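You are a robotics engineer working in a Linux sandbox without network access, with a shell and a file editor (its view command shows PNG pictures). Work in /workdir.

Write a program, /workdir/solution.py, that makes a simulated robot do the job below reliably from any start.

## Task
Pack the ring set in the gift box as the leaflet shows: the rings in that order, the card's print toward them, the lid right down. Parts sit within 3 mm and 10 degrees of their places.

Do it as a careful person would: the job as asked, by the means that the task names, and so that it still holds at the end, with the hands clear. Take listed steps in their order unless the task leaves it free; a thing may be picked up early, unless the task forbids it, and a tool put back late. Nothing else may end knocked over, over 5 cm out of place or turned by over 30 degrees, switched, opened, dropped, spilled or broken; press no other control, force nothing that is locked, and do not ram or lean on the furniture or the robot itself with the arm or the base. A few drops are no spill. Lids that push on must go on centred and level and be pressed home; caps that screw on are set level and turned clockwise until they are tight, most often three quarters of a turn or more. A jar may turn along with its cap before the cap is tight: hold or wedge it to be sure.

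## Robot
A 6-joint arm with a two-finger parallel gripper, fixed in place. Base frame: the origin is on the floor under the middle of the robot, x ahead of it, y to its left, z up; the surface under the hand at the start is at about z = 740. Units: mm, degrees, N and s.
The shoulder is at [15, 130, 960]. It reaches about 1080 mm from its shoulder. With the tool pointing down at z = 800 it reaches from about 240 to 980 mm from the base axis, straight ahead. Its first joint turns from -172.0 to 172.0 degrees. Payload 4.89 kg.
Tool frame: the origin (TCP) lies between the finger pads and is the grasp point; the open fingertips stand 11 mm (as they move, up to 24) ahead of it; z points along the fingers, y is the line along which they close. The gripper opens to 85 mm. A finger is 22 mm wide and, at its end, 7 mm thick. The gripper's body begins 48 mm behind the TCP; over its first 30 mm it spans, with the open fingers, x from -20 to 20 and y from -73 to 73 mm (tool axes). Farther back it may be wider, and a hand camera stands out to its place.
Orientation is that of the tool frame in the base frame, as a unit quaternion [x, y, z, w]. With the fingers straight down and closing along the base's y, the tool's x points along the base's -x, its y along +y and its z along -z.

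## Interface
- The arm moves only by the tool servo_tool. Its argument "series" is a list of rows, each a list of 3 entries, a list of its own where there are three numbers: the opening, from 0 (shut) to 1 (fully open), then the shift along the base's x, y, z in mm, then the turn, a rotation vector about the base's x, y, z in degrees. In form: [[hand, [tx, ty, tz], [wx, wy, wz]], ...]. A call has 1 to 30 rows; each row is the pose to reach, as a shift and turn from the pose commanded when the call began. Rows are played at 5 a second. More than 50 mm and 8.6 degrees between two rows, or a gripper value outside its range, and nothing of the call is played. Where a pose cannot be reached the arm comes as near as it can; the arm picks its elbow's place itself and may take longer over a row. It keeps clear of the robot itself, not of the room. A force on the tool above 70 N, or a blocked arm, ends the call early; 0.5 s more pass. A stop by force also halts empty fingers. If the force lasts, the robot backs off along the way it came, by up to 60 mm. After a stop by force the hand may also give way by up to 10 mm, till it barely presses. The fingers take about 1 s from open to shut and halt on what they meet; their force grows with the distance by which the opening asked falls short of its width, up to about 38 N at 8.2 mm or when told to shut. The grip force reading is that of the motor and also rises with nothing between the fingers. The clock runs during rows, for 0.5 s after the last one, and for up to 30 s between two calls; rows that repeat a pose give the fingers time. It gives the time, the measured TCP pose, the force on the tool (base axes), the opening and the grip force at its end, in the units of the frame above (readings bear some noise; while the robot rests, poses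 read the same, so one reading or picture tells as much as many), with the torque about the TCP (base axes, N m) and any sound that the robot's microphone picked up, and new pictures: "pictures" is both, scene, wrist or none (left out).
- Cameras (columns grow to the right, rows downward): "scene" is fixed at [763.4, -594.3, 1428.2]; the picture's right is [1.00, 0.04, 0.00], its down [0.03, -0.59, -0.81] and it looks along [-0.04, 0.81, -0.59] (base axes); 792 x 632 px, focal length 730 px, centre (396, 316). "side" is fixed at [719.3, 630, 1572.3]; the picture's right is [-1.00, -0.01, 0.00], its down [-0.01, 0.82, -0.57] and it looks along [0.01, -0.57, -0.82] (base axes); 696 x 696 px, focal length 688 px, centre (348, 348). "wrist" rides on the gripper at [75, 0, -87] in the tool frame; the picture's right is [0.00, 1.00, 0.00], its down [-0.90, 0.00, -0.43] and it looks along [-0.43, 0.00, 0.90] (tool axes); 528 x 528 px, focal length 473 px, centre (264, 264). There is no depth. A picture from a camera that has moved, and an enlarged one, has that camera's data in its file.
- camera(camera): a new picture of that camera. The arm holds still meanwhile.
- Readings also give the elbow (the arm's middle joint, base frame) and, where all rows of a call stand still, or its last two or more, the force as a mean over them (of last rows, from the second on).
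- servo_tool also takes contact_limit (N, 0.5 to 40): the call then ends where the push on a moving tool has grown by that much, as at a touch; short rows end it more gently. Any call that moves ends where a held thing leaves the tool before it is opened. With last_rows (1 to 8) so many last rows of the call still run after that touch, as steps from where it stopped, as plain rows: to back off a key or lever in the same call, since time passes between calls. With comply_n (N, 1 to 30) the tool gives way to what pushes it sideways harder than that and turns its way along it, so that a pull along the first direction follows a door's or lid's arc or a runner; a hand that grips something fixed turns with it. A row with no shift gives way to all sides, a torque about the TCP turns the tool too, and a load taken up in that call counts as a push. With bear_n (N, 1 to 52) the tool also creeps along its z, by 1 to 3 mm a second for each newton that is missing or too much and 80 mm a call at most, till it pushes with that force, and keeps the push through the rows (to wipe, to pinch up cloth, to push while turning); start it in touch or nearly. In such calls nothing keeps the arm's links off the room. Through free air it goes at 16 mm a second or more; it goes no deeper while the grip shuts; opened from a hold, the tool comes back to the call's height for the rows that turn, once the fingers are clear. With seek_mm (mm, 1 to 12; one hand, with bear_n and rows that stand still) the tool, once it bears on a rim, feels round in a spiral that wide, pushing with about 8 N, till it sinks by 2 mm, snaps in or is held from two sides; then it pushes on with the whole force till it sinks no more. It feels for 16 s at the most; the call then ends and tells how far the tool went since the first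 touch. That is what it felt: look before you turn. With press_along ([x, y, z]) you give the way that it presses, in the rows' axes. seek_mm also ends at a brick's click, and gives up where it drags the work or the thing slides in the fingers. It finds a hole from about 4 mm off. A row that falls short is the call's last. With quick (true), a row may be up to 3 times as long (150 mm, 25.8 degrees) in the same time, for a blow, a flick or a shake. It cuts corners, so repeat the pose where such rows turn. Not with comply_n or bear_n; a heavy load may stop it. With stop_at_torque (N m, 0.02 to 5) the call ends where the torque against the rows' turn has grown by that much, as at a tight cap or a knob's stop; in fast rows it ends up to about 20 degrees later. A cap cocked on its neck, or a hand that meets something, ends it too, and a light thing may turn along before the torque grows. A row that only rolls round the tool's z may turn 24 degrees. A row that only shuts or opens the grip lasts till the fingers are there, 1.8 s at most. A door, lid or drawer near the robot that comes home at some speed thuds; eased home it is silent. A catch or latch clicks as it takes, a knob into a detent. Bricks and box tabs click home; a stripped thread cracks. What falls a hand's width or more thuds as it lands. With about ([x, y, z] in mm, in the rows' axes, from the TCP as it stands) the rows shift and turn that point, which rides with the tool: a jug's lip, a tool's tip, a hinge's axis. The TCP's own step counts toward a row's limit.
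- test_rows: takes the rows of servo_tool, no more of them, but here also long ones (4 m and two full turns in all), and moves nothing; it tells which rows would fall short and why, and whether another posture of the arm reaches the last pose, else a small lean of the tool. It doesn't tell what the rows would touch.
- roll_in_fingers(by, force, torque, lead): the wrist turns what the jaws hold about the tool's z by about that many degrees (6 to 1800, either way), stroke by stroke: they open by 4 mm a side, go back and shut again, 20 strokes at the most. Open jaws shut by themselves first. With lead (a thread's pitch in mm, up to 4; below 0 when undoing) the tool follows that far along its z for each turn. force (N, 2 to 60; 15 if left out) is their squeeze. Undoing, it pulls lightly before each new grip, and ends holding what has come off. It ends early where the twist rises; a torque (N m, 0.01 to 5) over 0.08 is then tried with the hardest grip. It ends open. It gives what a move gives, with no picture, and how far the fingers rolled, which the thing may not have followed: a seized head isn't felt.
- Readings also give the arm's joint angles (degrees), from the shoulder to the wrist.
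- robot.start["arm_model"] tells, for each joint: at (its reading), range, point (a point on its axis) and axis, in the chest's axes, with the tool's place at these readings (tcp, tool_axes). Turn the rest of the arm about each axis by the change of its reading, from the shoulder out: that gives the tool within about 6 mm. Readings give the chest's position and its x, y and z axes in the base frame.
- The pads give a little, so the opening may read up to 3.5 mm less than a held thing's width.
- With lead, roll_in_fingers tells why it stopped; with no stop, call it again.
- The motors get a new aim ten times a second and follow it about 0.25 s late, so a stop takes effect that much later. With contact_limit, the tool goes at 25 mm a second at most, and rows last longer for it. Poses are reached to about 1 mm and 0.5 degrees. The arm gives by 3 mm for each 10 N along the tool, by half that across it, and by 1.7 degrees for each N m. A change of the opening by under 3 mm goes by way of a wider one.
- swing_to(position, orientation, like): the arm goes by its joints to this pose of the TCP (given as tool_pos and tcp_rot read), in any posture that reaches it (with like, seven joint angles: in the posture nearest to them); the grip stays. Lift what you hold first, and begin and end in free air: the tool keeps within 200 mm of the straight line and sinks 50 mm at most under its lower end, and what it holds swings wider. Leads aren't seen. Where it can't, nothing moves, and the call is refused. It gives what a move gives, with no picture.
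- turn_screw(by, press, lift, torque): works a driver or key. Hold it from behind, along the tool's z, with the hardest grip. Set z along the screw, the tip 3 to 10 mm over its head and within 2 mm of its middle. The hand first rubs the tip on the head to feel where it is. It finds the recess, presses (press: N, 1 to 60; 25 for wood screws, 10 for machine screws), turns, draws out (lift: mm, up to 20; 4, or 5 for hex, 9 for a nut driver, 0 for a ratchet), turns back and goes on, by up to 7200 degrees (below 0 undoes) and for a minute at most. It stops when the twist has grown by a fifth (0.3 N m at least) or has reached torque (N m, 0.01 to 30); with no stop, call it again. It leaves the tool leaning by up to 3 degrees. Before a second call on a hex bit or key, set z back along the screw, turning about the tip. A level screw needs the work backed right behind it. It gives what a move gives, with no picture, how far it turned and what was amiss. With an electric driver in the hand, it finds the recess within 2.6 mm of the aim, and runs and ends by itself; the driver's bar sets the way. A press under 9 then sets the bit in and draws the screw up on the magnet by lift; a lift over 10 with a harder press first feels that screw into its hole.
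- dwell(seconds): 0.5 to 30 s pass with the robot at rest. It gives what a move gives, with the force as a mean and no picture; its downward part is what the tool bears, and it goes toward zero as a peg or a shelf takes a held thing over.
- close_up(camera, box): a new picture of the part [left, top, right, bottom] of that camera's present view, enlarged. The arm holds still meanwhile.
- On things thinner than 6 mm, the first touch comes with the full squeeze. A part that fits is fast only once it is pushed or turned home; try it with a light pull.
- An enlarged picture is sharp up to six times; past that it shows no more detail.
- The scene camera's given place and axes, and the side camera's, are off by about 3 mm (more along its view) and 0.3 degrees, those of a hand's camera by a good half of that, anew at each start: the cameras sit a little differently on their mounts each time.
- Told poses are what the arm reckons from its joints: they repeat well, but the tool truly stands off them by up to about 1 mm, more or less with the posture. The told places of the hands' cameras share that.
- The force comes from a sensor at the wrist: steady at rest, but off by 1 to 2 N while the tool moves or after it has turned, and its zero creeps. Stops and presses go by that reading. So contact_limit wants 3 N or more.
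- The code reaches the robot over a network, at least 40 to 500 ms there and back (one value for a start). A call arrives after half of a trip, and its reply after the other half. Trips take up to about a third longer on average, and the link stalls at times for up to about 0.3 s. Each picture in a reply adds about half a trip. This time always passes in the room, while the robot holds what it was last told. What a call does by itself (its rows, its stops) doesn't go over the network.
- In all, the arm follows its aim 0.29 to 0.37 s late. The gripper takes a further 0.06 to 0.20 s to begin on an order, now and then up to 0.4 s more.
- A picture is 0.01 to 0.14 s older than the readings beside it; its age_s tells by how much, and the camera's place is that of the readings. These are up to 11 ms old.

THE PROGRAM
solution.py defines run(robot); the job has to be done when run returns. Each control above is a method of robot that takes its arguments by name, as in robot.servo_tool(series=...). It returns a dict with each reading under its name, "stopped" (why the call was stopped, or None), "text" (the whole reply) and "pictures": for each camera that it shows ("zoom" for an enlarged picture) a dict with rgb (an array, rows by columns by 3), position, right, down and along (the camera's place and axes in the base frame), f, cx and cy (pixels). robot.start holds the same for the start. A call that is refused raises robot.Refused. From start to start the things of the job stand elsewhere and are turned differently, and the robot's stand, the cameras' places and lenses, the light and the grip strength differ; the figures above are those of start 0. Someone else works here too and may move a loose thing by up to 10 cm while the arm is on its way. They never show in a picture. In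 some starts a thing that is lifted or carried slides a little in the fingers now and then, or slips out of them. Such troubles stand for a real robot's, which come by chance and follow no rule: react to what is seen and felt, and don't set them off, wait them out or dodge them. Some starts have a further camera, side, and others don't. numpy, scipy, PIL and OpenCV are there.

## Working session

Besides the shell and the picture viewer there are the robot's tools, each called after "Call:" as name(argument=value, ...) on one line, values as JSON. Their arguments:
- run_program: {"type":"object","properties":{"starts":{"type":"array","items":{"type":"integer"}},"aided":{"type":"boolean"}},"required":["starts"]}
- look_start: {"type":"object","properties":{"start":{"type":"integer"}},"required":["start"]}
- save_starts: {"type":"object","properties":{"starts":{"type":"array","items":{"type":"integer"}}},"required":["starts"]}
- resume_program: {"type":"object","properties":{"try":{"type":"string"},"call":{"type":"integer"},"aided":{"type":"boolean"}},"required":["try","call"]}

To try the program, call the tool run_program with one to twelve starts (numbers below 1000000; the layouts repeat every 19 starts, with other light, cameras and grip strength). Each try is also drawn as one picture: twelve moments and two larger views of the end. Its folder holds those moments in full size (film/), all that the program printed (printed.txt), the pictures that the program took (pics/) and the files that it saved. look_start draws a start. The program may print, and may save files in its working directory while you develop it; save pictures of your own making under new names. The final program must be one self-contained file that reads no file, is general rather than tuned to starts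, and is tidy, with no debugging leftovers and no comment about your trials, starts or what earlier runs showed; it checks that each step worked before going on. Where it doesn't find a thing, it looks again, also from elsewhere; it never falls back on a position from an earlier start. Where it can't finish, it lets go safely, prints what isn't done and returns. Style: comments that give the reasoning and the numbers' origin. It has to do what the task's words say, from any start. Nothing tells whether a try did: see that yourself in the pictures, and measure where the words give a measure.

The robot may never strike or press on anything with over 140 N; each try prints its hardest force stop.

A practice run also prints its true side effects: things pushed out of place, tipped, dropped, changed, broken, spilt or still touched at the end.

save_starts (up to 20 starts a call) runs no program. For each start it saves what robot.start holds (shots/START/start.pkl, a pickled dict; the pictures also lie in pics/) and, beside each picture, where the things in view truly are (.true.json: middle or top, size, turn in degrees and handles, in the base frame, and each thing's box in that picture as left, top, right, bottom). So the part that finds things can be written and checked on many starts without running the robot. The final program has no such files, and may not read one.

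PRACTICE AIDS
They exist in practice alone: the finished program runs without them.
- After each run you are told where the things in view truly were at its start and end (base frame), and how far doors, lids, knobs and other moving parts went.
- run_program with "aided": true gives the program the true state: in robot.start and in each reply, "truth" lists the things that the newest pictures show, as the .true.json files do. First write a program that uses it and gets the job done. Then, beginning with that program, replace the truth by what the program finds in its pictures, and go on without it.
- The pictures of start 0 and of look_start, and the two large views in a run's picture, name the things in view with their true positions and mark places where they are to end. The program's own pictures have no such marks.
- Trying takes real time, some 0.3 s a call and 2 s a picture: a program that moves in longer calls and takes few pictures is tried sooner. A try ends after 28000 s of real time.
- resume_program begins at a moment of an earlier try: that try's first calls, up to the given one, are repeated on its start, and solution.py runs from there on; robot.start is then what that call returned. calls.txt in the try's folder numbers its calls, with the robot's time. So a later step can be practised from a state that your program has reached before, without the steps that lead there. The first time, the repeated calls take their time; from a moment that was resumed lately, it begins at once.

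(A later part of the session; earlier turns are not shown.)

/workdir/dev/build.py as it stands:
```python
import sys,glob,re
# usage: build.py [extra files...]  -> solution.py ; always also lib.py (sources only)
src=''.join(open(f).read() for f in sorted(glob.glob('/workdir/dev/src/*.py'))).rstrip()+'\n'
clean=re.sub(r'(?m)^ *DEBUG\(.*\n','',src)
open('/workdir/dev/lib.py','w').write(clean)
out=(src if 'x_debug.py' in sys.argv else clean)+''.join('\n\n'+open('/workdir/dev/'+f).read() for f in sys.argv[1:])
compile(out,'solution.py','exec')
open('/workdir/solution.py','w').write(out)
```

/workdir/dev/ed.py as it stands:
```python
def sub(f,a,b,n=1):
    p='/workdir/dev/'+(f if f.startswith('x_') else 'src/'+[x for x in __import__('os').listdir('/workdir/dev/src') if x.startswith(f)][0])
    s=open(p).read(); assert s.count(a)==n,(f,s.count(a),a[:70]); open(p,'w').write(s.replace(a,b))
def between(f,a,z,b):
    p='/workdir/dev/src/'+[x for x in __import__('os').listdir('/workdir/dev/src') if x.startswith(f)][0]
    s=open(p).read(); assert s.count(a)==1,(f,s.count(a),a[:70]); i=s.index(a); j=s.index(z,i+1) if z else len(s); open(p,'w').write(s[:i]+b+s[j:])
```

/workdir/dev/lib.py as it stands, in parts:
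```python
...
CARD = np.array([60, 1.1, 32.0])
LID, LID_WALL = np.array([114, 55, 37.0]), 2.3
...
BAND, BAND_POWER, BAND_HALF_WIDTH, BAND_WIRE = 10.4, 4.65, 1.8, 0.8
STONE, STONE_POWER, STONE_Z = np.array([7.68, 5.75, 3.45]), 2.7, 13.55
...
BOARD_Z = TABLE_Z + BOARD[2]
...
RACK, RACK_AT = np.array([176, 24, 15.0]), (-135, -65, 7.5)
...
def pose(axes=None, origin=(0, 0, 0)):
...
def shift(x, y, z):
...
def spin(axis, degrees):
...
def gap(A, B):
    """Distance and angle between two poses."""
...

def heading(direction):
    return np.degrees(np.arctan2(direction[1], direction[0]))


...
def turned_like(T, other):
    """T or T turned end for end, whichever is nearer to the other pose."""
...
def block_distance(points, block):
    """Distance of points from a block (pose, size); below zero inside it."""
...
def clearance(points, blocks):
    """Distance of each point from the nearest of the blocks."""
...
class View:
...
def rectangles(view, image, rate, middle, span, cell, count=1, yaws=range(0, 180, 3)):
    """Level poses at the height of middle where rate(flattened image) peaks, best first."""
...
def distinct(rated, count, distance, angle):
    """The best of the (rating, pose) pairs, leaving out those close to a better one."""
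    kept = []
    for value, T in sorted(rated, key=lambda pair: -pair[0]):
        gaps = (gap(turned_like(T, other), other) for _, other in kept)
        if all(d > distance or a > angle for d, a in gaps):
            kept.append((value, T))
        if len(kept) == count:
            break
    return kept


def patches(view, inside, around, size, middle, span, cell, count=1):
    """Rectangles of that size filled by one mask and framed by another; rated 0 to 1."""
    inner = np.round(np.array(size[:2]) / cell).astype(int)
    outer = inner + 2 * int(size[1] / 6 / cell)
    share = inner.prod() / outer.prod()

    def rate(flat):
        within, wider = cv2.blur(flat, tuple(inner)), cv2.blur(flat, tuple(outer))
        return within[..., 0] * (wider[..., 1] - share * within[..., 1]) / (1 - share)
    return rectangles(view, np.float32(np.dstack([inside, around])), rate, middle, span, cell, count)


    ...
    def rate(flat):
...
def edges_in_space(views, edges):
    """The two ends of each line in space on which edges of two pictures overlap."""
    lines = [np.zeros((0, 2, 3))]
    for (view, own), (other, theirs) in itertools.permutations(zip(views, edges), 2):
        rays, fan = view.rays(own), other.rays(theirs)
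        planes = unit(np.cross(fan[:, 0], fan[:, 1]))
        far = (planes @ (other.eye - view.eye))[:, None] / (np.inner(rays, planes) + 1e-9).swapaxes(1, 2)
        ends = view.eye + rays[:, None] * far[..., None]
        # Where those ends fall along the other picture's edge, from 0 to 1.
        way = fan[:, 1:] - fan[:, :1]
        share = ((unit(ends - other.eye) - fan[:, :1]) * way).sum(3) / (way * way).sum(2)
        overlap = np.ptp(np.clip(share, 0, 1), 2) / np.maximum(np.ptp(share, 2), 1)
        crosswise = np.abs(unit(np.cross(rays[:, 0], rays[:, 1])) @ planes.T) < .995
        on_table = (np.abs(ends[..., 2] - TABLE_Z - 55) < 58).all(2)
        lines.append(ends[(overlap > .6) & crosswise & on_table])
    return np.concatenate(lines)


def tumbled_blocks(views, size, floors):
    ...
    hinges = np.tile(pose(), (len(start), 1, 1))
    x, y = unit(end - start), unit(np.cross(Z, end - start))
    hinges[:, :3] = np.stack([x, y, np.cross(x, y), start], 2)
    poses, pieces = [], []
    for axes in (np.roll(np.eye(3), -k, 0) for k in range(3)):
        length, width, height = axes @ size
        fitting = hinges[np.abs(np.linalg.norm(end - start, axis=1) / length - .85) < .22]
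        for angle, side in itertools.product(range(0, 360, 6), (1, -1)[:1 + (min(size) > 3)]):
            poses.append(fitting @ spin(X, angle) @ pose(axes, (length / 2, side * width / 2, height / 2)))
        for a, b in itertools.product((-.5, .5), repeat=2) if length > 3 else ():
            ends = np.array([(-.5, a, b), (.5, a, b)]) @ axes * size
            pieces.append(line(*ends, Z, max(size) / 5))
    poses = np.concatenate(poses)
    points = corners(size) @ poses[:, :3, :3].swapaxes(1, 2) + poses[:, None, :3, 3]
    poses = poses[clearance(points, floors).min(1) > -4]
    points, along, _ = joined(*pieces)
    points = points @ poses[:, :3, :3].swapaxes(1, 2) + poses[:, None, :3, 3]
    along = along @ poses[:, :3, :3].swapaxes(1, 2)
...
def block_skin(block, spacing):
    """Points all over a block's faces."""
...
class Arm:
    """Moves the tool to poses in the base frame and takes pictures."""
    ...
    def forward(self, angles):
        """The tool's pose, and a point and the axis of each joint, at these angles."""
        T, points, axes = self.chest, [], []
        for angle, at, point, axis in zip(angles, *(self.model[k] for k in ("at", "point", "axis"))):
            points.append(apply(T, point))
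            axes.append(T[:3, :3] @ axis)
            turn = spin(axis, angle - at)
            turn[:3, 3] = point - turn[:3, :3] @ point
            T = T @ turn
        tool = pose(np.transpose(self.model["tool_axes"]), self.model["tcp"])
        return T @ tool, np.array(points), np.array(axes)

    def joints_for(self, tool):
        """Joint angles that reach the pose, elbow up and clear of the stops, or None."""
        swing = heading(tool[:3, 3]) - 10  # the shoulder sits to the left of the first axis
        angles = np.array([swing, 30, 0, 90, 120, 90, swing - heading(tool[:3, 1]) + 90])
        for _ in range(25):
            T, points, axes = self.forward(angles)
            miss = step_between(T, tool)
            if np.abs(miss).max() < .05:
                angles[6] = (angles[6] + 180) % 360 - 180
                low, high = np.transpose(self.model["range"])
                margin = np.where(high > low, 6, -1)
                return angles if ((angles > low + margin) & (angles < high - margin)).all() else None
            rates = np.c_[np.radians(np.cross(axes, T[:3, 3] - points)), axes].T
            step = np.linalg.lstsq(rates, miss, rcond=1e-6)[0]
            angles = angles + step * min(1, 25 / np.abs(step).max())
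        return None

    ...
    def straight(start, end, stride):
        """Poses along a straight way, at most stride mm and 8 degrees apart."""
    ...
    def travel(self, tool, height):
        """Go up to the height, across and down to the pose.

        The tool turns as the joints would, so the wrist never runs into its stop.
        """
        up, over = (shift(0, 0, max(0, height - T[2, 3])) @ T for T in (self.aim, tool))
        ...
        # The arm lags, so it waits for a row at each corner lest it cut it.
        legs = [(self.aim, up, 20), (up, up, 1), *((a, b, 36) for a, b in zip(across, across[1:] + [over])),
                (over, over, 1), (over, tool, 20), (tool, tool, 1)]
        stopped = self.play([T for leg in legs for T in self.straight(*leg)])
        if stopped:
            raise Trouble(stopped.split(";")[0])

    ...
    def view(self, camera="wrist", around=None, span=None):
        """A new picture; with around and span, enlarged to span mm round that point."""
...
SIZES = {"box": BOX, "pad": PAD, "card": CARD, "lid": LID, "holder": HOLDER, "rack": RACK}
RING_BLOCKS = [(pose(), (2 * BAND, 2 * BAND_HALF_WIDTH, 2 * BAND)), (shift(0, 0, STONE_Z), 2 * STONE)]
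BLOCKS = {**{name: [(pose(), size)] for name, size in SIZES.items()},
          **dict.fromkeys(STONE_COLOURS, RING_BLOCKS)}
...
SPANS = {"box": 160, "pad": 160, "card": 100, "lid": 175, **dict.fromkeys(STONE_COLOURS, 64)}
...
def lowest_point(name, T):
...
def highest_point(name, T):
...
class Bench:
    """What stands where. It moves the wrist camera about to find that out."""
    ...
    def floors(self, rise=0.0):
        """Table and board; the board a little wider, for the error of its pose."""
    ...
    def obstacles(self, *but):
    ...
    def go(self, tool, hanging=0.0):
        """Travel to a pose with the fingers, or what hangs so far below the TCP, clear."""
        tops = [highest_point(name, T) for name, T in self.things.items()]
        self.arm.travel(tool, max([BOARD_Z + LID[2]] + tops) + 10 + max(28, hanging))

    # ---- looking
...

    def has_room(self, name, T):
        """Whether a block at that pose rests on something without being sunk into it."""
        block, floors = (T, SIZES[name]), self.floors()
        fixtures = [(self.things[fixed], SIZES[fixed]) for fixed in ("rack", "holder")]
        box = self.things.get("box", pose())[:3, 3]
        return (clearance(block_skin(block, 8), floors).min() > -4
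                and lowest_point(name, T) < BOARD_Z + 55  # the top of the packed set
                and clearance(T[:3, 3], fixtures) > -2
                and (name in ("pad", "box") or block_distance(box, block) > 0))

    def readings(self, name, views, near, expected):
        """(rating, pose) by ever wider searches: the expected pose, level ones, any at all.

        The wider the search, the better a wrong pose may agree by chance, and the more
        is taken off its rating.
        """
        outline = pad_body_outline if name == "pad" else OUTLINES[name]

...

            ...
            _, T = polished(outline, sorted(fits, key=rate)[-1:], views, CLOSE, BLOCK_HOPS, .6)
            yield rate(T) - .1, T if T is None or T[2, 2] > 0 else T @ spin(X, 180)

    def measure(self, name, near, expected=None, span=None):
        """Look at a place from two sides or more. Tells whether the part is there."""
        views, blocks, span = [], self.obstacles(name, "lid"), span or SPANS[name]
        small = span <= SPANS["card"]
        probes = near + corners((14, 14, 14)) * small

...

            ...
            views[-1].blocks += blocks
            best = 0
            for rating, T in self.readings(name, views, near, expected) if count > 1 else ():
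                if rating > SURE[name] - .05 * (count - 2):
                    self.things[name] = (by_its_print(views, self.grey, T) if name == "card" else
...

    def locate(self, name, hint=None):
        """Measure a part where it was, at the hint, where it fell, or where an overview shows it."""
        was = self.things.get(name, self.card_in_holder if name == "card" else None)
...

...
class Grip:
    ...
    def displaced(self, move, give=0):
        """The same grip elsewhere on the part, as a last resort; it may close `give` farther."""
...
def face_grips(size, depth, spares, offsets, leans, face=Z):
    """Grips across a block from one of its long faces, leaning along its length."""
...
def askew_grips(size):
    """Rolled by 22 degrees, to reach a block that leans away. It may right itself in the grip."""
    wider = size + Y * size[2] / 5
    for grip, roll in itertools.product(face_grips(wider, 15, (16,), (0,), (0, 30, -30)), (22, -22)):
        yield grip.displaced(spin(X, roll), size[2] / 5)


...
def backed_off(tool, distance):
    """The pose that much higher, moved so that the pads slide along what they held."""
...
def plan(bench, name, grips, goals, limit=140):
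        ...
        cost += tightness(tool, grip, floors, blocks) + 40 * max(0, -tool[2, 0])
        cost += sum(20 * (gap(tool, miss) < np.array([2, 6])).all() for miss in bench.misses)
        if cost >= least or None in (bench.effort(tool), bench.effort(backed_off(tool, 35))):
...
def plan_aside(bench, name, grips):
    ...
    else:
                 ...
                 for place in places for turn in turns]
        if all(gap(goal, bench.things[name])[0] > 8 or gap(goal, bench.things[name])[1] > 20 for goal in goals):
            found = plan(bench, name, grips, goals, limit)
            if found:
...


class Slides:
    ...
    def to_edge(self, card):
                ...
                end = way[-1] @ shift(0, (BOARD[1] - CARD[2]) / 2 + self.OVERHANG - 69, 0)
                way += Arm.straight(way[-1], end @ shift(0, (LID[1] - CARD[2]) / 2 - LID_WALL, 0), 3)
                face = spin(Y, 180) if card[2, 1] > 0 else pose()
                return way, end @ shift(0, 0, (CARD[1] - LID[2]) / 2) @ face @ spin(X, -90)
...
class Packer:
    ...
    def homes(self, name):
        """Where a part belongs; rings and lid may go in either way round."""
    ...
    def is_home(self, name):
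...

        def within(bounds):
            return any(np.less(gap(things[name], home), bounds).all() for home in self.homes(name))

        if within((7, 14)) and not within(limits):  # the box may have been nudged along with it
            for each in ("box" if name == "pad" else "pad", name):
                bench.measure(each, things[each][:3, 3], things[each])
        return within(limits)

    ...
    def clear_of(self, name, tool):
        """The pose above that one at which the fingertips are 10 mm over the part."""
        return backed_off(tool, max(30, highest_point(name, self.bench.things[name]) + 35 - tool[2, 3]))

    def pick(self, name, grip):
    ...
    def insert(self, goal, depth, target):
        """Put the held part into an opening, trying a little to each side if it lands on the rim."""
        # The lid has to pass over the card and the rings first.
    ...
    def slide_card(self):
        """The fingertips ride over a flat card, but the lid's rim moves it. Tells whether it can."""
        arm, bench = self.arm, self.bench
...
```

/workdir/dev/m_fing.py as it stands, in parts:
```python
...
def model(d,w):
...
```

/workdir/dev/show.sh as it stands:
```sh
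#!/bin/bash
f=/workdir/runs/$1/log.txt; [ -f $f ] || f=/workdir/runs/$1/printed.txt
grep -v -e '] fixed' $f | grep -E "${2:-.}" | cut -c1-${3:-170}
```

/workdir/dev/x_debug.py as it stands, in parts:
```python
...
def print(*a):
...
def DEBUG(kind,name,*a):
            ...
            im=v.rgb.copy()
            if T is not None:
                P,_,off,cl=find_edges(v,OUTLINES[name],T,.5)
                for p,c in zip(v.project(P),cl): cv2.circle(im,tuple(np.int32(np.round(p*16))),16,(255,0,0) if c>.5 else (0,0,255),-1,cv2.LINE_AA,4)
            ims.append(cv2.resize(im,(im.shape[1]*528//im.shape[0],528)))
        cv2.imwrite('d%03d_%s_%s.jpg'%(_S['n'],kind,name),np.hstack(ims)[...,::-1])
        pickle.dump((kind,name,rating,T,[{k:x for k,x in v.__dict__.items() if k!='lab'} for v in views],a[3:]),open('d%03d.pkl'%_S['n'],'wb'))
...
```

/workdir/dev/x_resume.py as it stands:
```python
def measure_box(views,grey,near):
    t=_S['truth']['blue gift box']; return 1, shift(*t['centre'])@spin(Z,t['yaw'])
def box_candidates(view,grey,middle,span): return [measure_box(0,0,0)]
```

View /workdir/runs/040_start76/film.png

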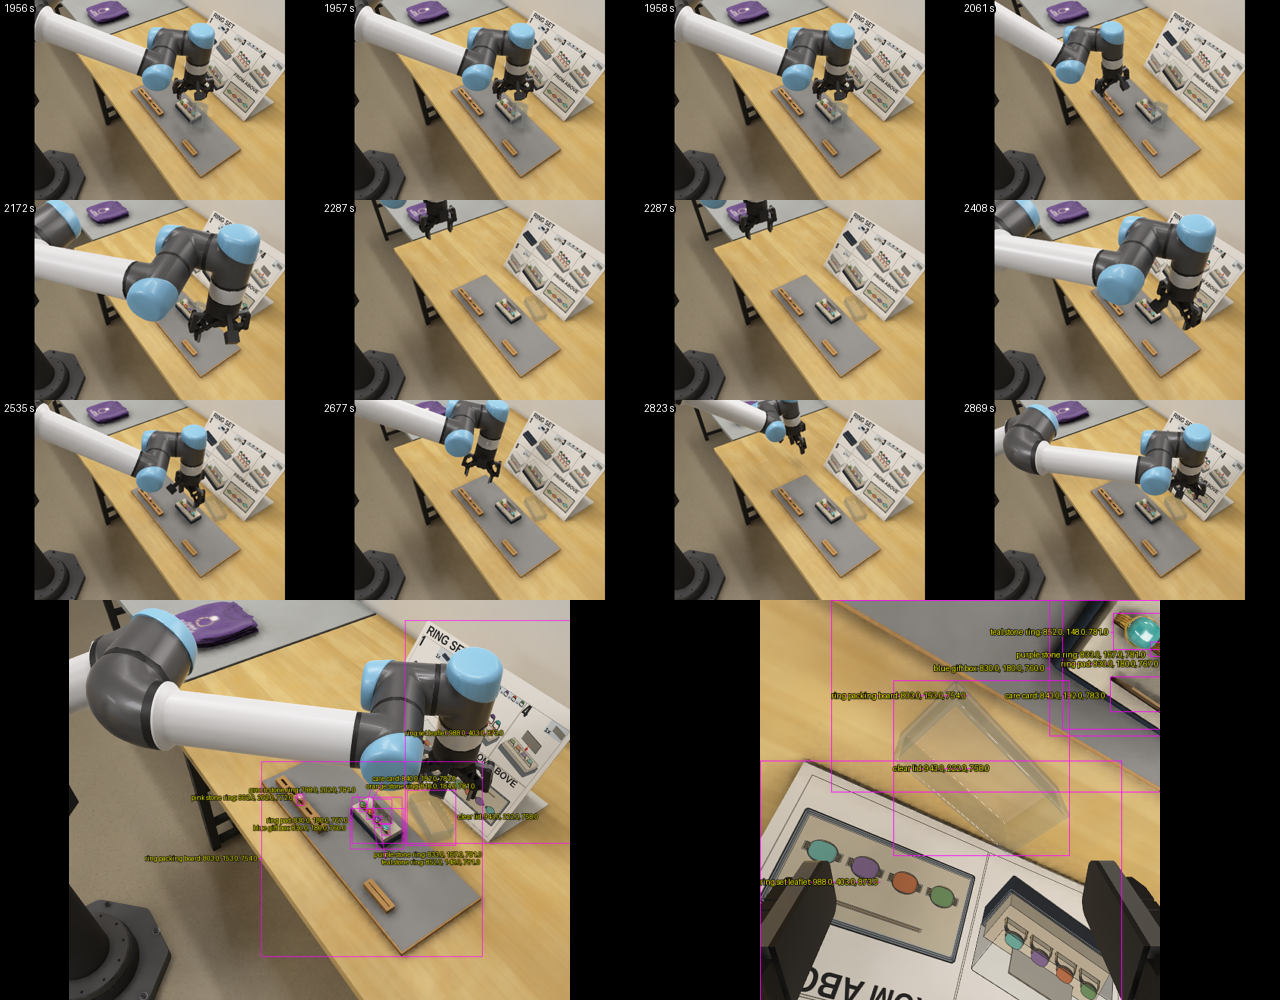

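```bash
cd /workdir/dev; cat > e_tmp.py <<'E'
from ed import *
between('50','    def has_room(self, name, T):','    def readings(','''    def has_room(self, name, T):
        """Whether a block at that pose rests on something without being sunk into it."""
        block = T, SIZES[name]
        solid = self.floors() + [(self.things["rack"], RACK)]
        fixtures = self.obstacles(*set(self.things) - {"rack", "holder"})
        box = self.things.get("box", pose())[:3, 3]
        return (clearance(block_skin(block, 8), solid).min() > -4
                and lowest_point(name, T) < BOARD_Z + 55  # the top of the packed set
                and clearance(T[:3, 3], fixtures) > -2
                and (name in ("pad", "box") or block_distance(box, block) > 0))

''')
sub('50','''        tops = [highest_point(name, T) for name, T in self.things.items()]
        self.arm.travel(tool, max([BOARD_Z + LID[2]] + tops) + 10 + max(28, hanging))
''','''        tops = [BOARD_Z + LID[2]] + [highest_point(name, T) for name, T in self.things.items()]
        if not (hanging or {"pad", "lid"} <= set(self.things)):  # one may have fallen on its end
            tops.append(BOARD_Z + LID[0])
        self.arm.travel(tool, max(tops) + 10 + max(28, hanging))
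''')
# long lines
sub('30','''    return rectangles(view, np.float32(np.dstack([inside, around])), rate, middle, span, cell, count)''',
'''    masks = np.float32(np.dstack([inside, around]))
    return rectangles(view, masks, rate, middle, span, cell, count)''')
sub('30','''        far = (planes @ (other.eye - view.eye))[:, None] / (np.inner(rays, planes) + 1e-9).swapaxes(1, 2)
''','''        slopes = np.inner(rays, planes).swapaxes(1, 2) + 1e-9
        far = (planes @ (other.eye - view.eye))[:, None] / slopes
''')
sub('30','''            poses.append(fitting @ spin(X, angle) @ pose(axes, (length / 2, side * width / 2, height / 2)))
''','''            middle = pose(axes, (length / 2, side * width / 2, height / 2))
            poses.append(fitting @ spin(X, angle) @ middle)
''')
sub('40','''        T, points, axes = self.chest, [], []
        for angle, at, point, axis in zip(angles, *(self.model[k] for k in ("at", "point", "axis"))):
''','''        T, model, points, axes = self.chest, self.model, [], []
        for angle, at, point, axis in zip(angles, model["at"], model["point"], model["axis"]):
''')
sub('40','''pose(np.transpose(self.model["tool_axes"]), self.model["tcp"])''','''pose(np.transpose(model["tool_axes"]), model["tcp"])''')
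sub('40','''                margin = np.where(high > low, 6, -1)
                return angles if ((angles > low + margin) & (angles < high - margin)).all() else None
''','''                free = np.minimum(angles - low, high - angles)[high > low]
                return angles if free.min() > 6 else None
''')
sub('40','''        legs = [(self.aim, up, 20), (up, up, 1), *((a, b, 36) for a, b in zip(across, across[1:] + [over])),
                (over, over, 1), (over, tool, 20), (tool, tool, 1)]
''','''        legs = [(self.aim, up, 20), (up, up, 1),
                *((a, b, 36) for a, b in zip(across, across[1:] + [over])),
                (over, over, 1), (over, tool, 20), (tool, tool, 1)]
''')
sub('50','''RING_BLOCKS = [(pose(), (2 * BAND, 2 * BAND_HALF_WIDTH, 2 * BAND)), (shift(0, 0, STONE_Z), 2 * STONE)]''',
'''RING_BLOCKS = [(pose(), (2 * BAND, 2 * BAND_HALF_WIDTH, 2 * BAND)),
               (shift(0, 0, STONE_Z), 2 * STONE)]''')
sub('50','''Measure a part where it was, at the hint, where it fell, or where an overview shows it.''','''Measure a part where it was, at the hint, where it fell, or where a survey shows it.''')
sub('60','''    wider = size + Y * size[2] / 5
    for grip, roll in itertools.product(face_grips(wider, 15, (16,), (0,), (0, 30, -30)), (22, -22)):
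        yield grip.displaced(spin(X, roll), size[2] / 5)
''','''    extra = size[2] / 5  # what its upper corner adds to its width
    for grip in face_grips(size + Y * extra, 15, (16,), (0,), (0, 30, -30)):
        yield from (grip.displaced(spin(X, roll), extra) for roll in (22, -22))
''')
sub('60','''        if all(gap(goal, bench.things[name])[0] > 8 or gap(goal, bench.things[name])[1] > 20 for goal in goals):
''','''        if not any(within(goal, bench.things[name], 8, 20) for goal in goals):
''')
sub('10','''def heading(direction):''','''def within(A, B, distance, angle):
    return np.less(gap(A, B), (distance, angle)).all()


def heading(direction):''')
sub('60','''sum(20 * (gap(tool, miss) < np.array([2, 6])).all() for miss in bench.misses)''','''sum(20 * within(tool, miss, 2, 6) for miss in bench.misses)''')
sub('60','''        def within(bounds):
            return any(np.less(gap(things[name], home), bounds).all() for home in self.homes(name))

        if within((7, 14)) and not within(limits):  # the box may have been nudged along with it''','''        def near(*bounds):
            return any(within(things[name], home, *bounds) for home in self.homes(name))

        if near(7, 14) and not near(*limits):  # the box may have been nudged along with it''')
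sub('60','''        return within(limits)''','''        return near(*limits)''')
sub('30','''        gaps = (gap(turned_like(T, other), other) for _, other in kept)
        if all(d > distance or a > angle for d, a in gaps):
''','''        if not any(within(turned_like(T, other), other, distance, angle) for _, other in kept):
''')
sub('60','''                way += Arm.straight(way[-1], end @ shift(0, (LID[1] - CARD[2]) / 2 - LID_WALL, 0), 3)
''','''                play = (LID[1] - CARD[2]) / 2 - LID_WALL
                way += Arm.straight(way[-1], end @ shift(0, play, 0), 3)
''')
sub('60','''        return backed_off(tool, max(30, highest_point(name, self.bench.things[name]) + 35 - tool[2, 3]))
''','''        top = highest_point(name, self.bench.things[name])
        return backed_off(tool, max(30, top + 35 - tool[2, 3]))
''')
sub('60','''Put the held part into an opening, trying a little to each side if it lands on the rim.''','''Put the held part into an opening; if it lands on the rim, try a little to each side.''')
sub('60','''The fingertips ride over a flat card, but the lid's rim moves it. Tells whether it can.''','''Fingertips ride over a flat card, but the lid's rim moves it. Tells whether it can.''')
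E
python3 e_tmp.py; cat >> x_resume.py <<'E'
_gb=Bench.get_bearings
def _g(self):
    o=_gb(self); p=self.things['box'][:3,3]
    for n in ['pad','card','lid']+o: self.ways[n]=(p,p)
    return o
Bench.get_bearings=_g
E
python3 build.py x_debug.py x_resume.py
```

```text
(no output)
```

Call:
resume_program(try="027_start76", call=958, aided=true)

```text
start 76: the program ran to its end; ended at 2777 s after 317 calls; force stops 0; side effects: none; picture: runs/041_start76/film.png
truly, at the start (base frame, mm): ring pad middle [663.0, 325.0, 763.0], turned -81.0 degrees; green stone ring middle [673.0, 59.0, 753.0], turned -134.0 degrees; orange stone ring middle [587.0, 220.0, 750.0], turned -40.0 degrees; purple stone ring middle [720.0, 178.0, 766.0], turned -86.0 degrees; teal stone ring middle [610.0, 149.0, 744.0], turned -40.0 degrees; care card middle [856.0, 8.0, 771.0], turned -45.0 degrees; clear lid middle [1015.0, -16.0, 768.0], turned 11.0 degrees; pink stone ring middle [662.0, 202.0, 772.0], turned -45.0 degrees
truly, at the end (base frame, mm): ring pad middle [832.0, 181.0, 767.0], turned -45.0 degrees; green stone ring middle [800.0, 202.0, 781.0], turned 134.0 degrees; orange stone ring middle [818.0, 185.0, 781.0], turned -45.0 degrees; purple stone ring middle [836.0, 166.0, 781.0], turned -45.0 degrees; teal stone ring middle [854.0, 149.0, 781.0], turned -45.0 degrees; care card middle [844.0, 193.0, 783.0], turned -45.0 degrees; clear lid middle [877.0, 139.0, 793.0], turned 89.0 degrees; ring set leaflet middle [988.0, 403.0, 873.0], turned -45.0 degrees; blue gift box middle [831.0, 181.0, 760.0], turned -45.0 degrees; ring packing board middle [803.0, 153.0, 754.0], turned -45.0 degrees; pink stone ring middle [662.0, 202.0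, 772.0], turned -45.0 degrees
Giving up: the lid is not to be seen. Not packed: lid.
```

```bash
cd /workdir/dev; ./show.sh 041_start76 'lid|Trying' 185 | grep -vE "plan (card|lid) (90|140)$" | tail -22; python3 build.py x_debug.py
```

```text
[251 2583s] tumbled lid #73 0.34/3 at [830.9 184.2 790.2] yaw 134.7 tilt 3.5 TRUE [877.0, 139.0, 793.0] 89.0 31
[255 2596s] measure lid #74 0.00/2 at [932.2  -2.2 768.3] yaw 46.4 tilt 3.4 TRUE [877.0, 139.0, 793.0] 89.0 31
[255 2596s] tumbled lid #75 0.27/2 at [ 856.7 -163.4  802.7] yaw -134.6 tilt 80.2 TRUE [877.0, 139.0, 793.0] 89.0 31
[266 2626s] measure lid #76 0.00/2 at [861.7 130.4 780. ] yaw 44.6 tilt 90.4 TRUE [877.0, 139.0, 793.0] 89.0 31
[266 2626s] tumbled lid #77 0.00/2 at [783.5  85.1 819.2] yaw 38.6 tilt 93.1 TRUE [877.0, 139.0, 793.0] 89.0 31
[270 2638s] measure lid #78 0.24/2 at [ 767.6 -136.5  780.4] yaw 135.4 tilt 13.1 TRUE [877.0, 139.0, 793.0] 89.0 31
[270 2638s] tumbled lid #79 0.04/2 at [ 747.8 -291.6  796.6] yaw 38.9 tilt 2.8 TRUE [877.0, 139.0, 793.0] 89.0 31
[282 2674s] measure lid #80 0.17/2 at [485.5 106.4 770.4] yaw 44.8 tilt 6.4 TRUE [877.0, 139.0, 793.0] 89.0 31
[282 2674s] tumbled lid #81 0.00/2 at [625.3 229.9 794.7] yaw -120.4 tilt 26.4 TRUE [877.0, 139.0, 793.0] 89.0 31
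[286 2684s] measure lid #82 0.00/2 at [893.4 157.3 770.9] yaw 89.0 tilt 15.5 TRUE [877.0, 139.0, 793.0] 89.0 31
[286 2684s] tumbled lid #83 0.69/2 at [878.1 138.9 792.5] yaw -90.9 tilt 30.8 TRUE [877.0, 139.0, 793.0] 89.0 31
[289 2695s] measure lid #84 0.00/3 at [853.5 184.3 776.7] yaw 169.5 tilt 83.3 TRUE [877.0, 139.0, 793.0] 89.0 31
[289 2695s] tumbled lid #85 0.65/3 at [878.2 139.  792.4] yaw -90.8 tilt 30.6 TRUE [877.0, 139.0, 793.0] 89.0 31
[291 2704s] measure lid #86 0.00/4 at [853.5 183.9 776.6] yaw 168.9 tilt 84.0 TRUE [877.0, 139.0, 793.0] 89.0 31
[291 2704s] tumbled lid #87 0.59/4 at [878.1 139.  792.6] yaw 89.3 tilt 149.2 TRUE [877.0, 139.0, 793.0] 89.0 31
[303 2746s] measure lid #88 0.00/2 at [857.4 197.1 770.5] yaw 134.7 tilt 9.0 TRUE [877.0, 139.0, 793.0] 89.0 31
[303 2746s] tumbled lid #89 0.35/2 at [823.7 176.9 794.2] yaw -45.0 tilt 87.8 TRUE [877.0, 139.0, 793.0] 89.0 31
[308 2759s] measure lid #90 0.00/2 at [987.7 230.4 773.9] yaw 134.5 tilt 122.3 TRUE [877.0, 139.0, 793.0] 89.0 31
[308 2759s] tumbled lid #91 0.61/2 at [1006.7  239.4  831.6] yaw 134.8 tilt 123.5 TRUE [877.0, 139.0, 793.0] 89.0 31
[310 2765s] measure lid #92 0.00/3 at [996.7 218.9 774.5] yaw 133.2 tilt 77.3 TRUE [877.0, 139.0, 793.0] 89.0 31
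[310 2765s] tumbled lid #93 0.39/3 at [1038.6  261.4  803.8] yaw 133.1 tilt 61.4 TRUE [877.0, 139.0, 793.0] 89.0 31
Giving up: the lid is not to be seen. Not packed: lid.
```

```bash
cd /workdir/dev; cat > c23.py <<'E'
import re,glob,sys,numpy as np
for name in ('lid','card','pad'):
  R={}
  for f in sorted(glob.glob('../runs/02[7-9]*/log.txt')+glob.glob('../runs/0[3-9]*/log.txt')):
    prev=None
    for m in re.finditer(r'(tumbled|measure) %s #(\d+) (\S+)/(\d) at \[(.*?)\].*TRUE \[(.*?)\]'%name,open(f).read()):
        p=np.array(m.group(5).split(),float); d=np.linalg.norm(p-eval(m.group(6))); r=float(m.group(3)); n=int(m.group(4))
        same=m.group(1)=='tumbled' and n>2 and np.linalg.norm(p-prev)<2
        if m.group(1)=='tumbled': prev=p
        if r>.42 or d<4: R.setdefault((m.group(1),n,bool(same),bool(d<4)),[]).append(r)
  for k in sorted(R): print(name,k,len(R[k]),sorted(R[k],reverse=not k[3])[:12])
E
python3 c23.py
```

```text
lid ('measure', 2, False, False) 6 [0.64, 0.61, 0.6, 0.58, 0.57, 0.56]
lid ('measure', 2, False, True) 30 [0.7, 0.72, 0.73, 0.74, 0.75, 0.75, 0.76, 0.8, 0.8, 0.81, 0.82, 0.83]
lid ('measure', 3, False, False) 3 [0.65, 0.46, 0.45]
lid ('measure', 4, False, False) 1 [0.45]
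lid ('tumbled', 2, False, False) 34 [0.68, 0.68, 0.66, 0.64, 0.62, 0.62, 0.61, 0.59, 0.58, 0.57, 0.56, 0.56]
lid ('tumbled', 2, False, True) 8 [0.59, 0.69, 0.7, 0.72, 0.74, 0.78, 0.82, 0.83]
lid ('tumbled', 3, False, False) 8 [0.66, 0.61, 0.6, 0.55, 0.54, 0.5, 0.48, 0.46]
lid ('tumbled', 3, False, True) 4 [0.55, 0.62, 0.66, 0.75]
lid ('tumbled', 3, True, False) 2 [0.54, 0.43]
lid ('tumbled', 3, True, True) 1 [0.65]
lid ('tumbled', 4, False, False) 3 [0.52, 0.46, 0.46]
lid ('tumbled', 4, False, True) 1 [0.39]
lid ('tumbled', 4, True, True) 3 [0.49, 0.59, 0.63]
card ('measure', 2, False, False) 13 [0.94, 0.91, 0.67, 0.67, 0.65, 0.63, 0.61, 0.56, 0.51, 0.5, 0.49, 0.49]
card ('measure', 2, False, True) 2 [0.81, 0.97]
card ('measure', 3, False, False) 6 [0.5, 0.5, 0.49, 0.48, 0.48, 0.46]
card ('measure', 4, False, False) 5 [0.55, 0.54, 0.54, 0.49, 0.48]
card ('tumbled', 2, False, False) 71 [0.92, 0.9, 0.89, 0.86, 0.83, 0.83, 0.82, 0.81, 0.81, 0.81, 0.8, 0.79]
card ('tumbled', 2, False, True) 32 [0.0, 0.0, 0.62, 0.62, 0.77, 0.84, 0.85, 0.86, 0.9, 0.91, 0.91, 0.92]
card ('tumbled', 3, False, False) 27 [0.76, 0.7, 0.69, 0.69, 0.68, 0.67, 0.65, 0.65, 0.62, 0.61, 0.61, 0.61]
card ('tumbled', 3, False, True) 3 [0.74, 0.82, 0.84]
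card ('tumbled', 3, True, False) 4 [0.71, 0.61, 0.57, 0.46]
card ('tumbled', 3, True, True) 3 [0.78, 0.94, 0.99]
card ('tumbled', 4, False, False) 16 [0.67, 0.67, 0.63, 0.62, 0.61, 0.6, 0.6, 0.58, 0.51, 0.51, 0.47, 0.46]
card ('tumbled', 4, False, True) 2 [0.6, 0.67]
card ('tumbled', 4, True, False) 3 [0.64, 0.61, 0.46]
pad ('measure', 2, False, False) 3 [0.67, 0.55, 0.52]
pad ('measure', 2, False, True) 32 [0.72, 0.77, 0.83, 0.87, 0.88, 0.88, 0.9, 0.9, 0.91, 0.92, 0.93, 0.93]
pad ('measure', 3, False, False) 4 [0.68, 0.62, 0.51, 0.49]
pad ('measure', 3, False, True) 1 [0.75]
pad ('measure', 4, False, False) 3 [0.52, 0.46, 0.44]
pad ('tumbled', 2, False, False) 14 [0.75, 0.74, 0.64, 0.62, 0.59, 0.58, 0.56, 0.55, 0.55, 0.55, 0.54, 0.51]
pad ('tumbled', 2, False, True) 4 [0.74, 0.75, 0.95, 0.97]
pad ('tumbled', 3, False, False) 5 [0.74, 0.56, 0.48, 0.44, 0.43]
pad ('tumbled', 3, True, False) 2 [0.56, 0.52]
pad ('tumbled', 4, False, False) 3 [0.65, 0.52, 0.43]
pad ('tumbled', 4, True, False) 1 [0.45]
```

```bash
cd /workdir/dev; cat > e_tmp.py <<'E'
from ed import *
sub('50','def readings(self, name, views, near, expected):','def readings(self, name, views, near, expected, earlier):')
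sub('50','''        is taken off its rating.
''','''        is taken off its rating, unless it was found with fewer pictures too (earlier).
''')
sub('50','''            yield rate(T) - .1, T if T is None or T[2, 2] > 0 else T @ spin(X, 180)
''','''            if T is not None:
                doubt = .03 if any(within(T, other, 2, 181) for other in earlier) else .1
                yield rate(T) - doubt, T if T[2, 2] > 0 else T @ spin(X, 180)
                earlier.append(T)
''')
sub('50','''        views, blocks, span = [], self.obstacles(name, "lid"), span or SPANS[name]
''','''        views, earlier, blocks, span = [], [], self.obstacles(name, "lid"), span or SPANS[name]
''')
sub('50','''            best = 0
            for rating, T in self.readings(name, views, near, expected) if count > 1 else ():
''','''            if count == 1:
                continue
            best = 0
            for rating, T in self.readings(name, views, near, expected, earlier):
''')
E
python3 e_tmp.py; python3 build.py x_debug.py x_resume.py
```

```text
(no output)
```

Call:
resume_program(try="027_start76", call=958, aided=true)

```text
start 76: the program ran to its end; ended at 2684 s after 308 calls; force stops 0; side effects: none; picture: runs/042_start76/film.png
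truly, at the start (base frame, mm): ring pad middle [663.0, 325.0, 763.0], turned -81.0 degrees; green stone ring middle [673.0, 59.0, 753.0], turned -134.0 degrees; orange stone ring middle [587.0, 220.0, 750.0], turned -40.0 degrees; purple stone ring middle [720.0, 178.0, 766.0], turned -86.0 degrees; teal stone ring middle [610.0, 149.0, 744.0], turned -40.0 degrees; care card middle [856.0, 8.0, 771.0], turned -45.0 degrees; clear lid middle [1015.0, -16.0, 768.0], turned 11.0 degrees; pink stone ring middle [662.0, 202.0, 772.0], turned -45.0 degrees
truly, at the end (base frame, mm): ring pad middle [832.0, 180.0, 767.0], turned -45.0 degrees; green stone ring middle [800.0, 202.0, 781.0], turned 134.0 degrees; orange stone ring middle [818.0, 184.0, 781.0], turned -45.0 degrees; purple stone ring middle [836.0, 166.0, 781.0], turned -45.0 degrees; teal stone ring middle [853.0, 148.0, 781.0], turned -45.0 degrees; care card middle [844.0, 192.0, 783.0], turned -45.0 degrees; clear lid middle [832.0, 180.0, 786.0], turned -45.0 degrees; blue gift box middle [832.0, 181.0, 760.0], turned -45.0 degrees; ring packing board middle [803.0, 153.0, 754.0], turned -45.0 degrees; pink stone ring middle [662.0, 202.0, 772.0], turned -45.0 degrees; ring set leaflet middle [988.0, 403.0, 873.0], turned -45.0 degrees
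The lid is in its place.
```

```bash
cd /workdir/dev; ./show.sh 042_start76 'lid|Trying' 185 | grep -vE "plan (card|lid) (90|140)$" | tail -22; python3 build.py x_debug.py
```

```text
[247 2550s] measure lid #68 0.00/3 at [884.  142.6 777.1] yaw 89.2 tilt 95.9 TRUE [877.0, 139.0, 793.0] 89.0 31
[247 2550s] tumbled lid #69 0.27/3 at [831.7 179.5 797.6] yaw 136.4 tilt 8.6 TRUE [877.0, 139.0, 793.0] 89.0 31
[251 2569s] measure lid #70 0.00/2 at [880.5 156.9 770.1] yaw 90.1 tilt 32.2 TRUE [877.0, 139.0, 793.0] 89.0 31
[251 2569s] tumbled lid #71 0.72/2 at [877.9 138.8 792.8] yaw -90.9 tilt 30.5 TRUE [877.0, 139.0, 793.0] 89.0 31
[251 2569s] home lid [ 61.83   2.25   6.57 -22.05  22.09 -41.9 ] w 85.2 0.1 F [-0.3, 6.1, 4.2]
[251 2569s] plan lid 58 w 62.4 spare 16 cost 40 slants 13 22 goal [704.95 266.19 770.79]
[254 2581s] last lid #72 0.51/1 at [877.9 139.  792.8] yaw -90.9 tilt 30.5 TRUE [877.0, 139.0, 793.0] 89.0 31 d [-0.19 -0.   -0.07  0.    0.01  0.04]
[257 2588s] gripped lid w 60.1 15.2 F [1.5, 0.4, 2.8]
[262 2602s] held lid #73 0.49/1 at [704.7 269.3 790.6] yaw 136.3 tilt 4.2 TRUE [706.0, 267.0, 784.0] -44.0 2 d [ 2.86 -2.06  5.28  0.01  4.1   1.62]
[270 2618s] expect lid #74 0.35/2 at [705.7 267.2 779. ] yaw 135.7 tilt 1.9 TRUE [705.0, 264.0, 770.0] -44.0 0 d [-0.42 -0.8   0.17 -2.17 -1.2   0.31]
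[270 2618s] measure lid #75 0.60/2 at [706.  264.2 770.7] yaw 135.8 tilt 0.1 TRUE [705.0, 264.0, 770.0] -44.0 0
[270 2618s] home lid [148.42  30.57 -15.55  -0.07   0.11   0.78] w 85.2 0.1 F [1.1, -1.1, -1.6]
[270 2618s] plan lid 3 w 55.0 spare 16 cost 0 slants 0 0 goal [832.62 180.94 786.28]
[273 2629s] pressed lid 788.2792114812171 w 0.0 30.6 F [0.3, 0.0, 0.1]
[277 2634s] last lid #76 0.45/1 at [704.9 265.3 770.7] yaw 135.7 tilt 0.1 TRUE [705.0, 264.0, 770.0] -44.0 0 d [ 1.54 -0.01 -0.06  0.   -0.   -0.05]
[280 2640s] gripped lid w 54.9 38.9 F [-0.6, -0.1, -0.2]
[286 2645s] held lid #78 0.57/3 at [833.3 180.4 823. ] yaw 135.4 tilt 0.2 TRUE [833.0, 180.0, 823.0] -45.0 0 d [-1.43 -0.14  0.06 -0.01  0.22  0.07]
[293 2659s] lowered lid [-0.27 -0.56  0.22 -0.17  0.1  -0.11] w 54.9 38.9 F [-0.7, -0.2, 0.1]
[301 2672s] expect lid #79 0.66/2 at [832.2 180.1 786.6] yaw 134.9 tilt 0.8 TRUE [832.0, 180.0, 786.0] -45.0 0 d [-0.29  0.04  0.11 -0.98 -0.04 -0.01]
[301 2672s] home lid [-0.31  0.87  0.34 -0.79  0.01 -0.13] w 85.2 0.0 F [0.0, -3.0, -2.2]
[304 2683s] pressed lid 804.3907352145357 w 0.0 29.7 F [0.3, 0.3, 2.0]
The lid is in its place.
```

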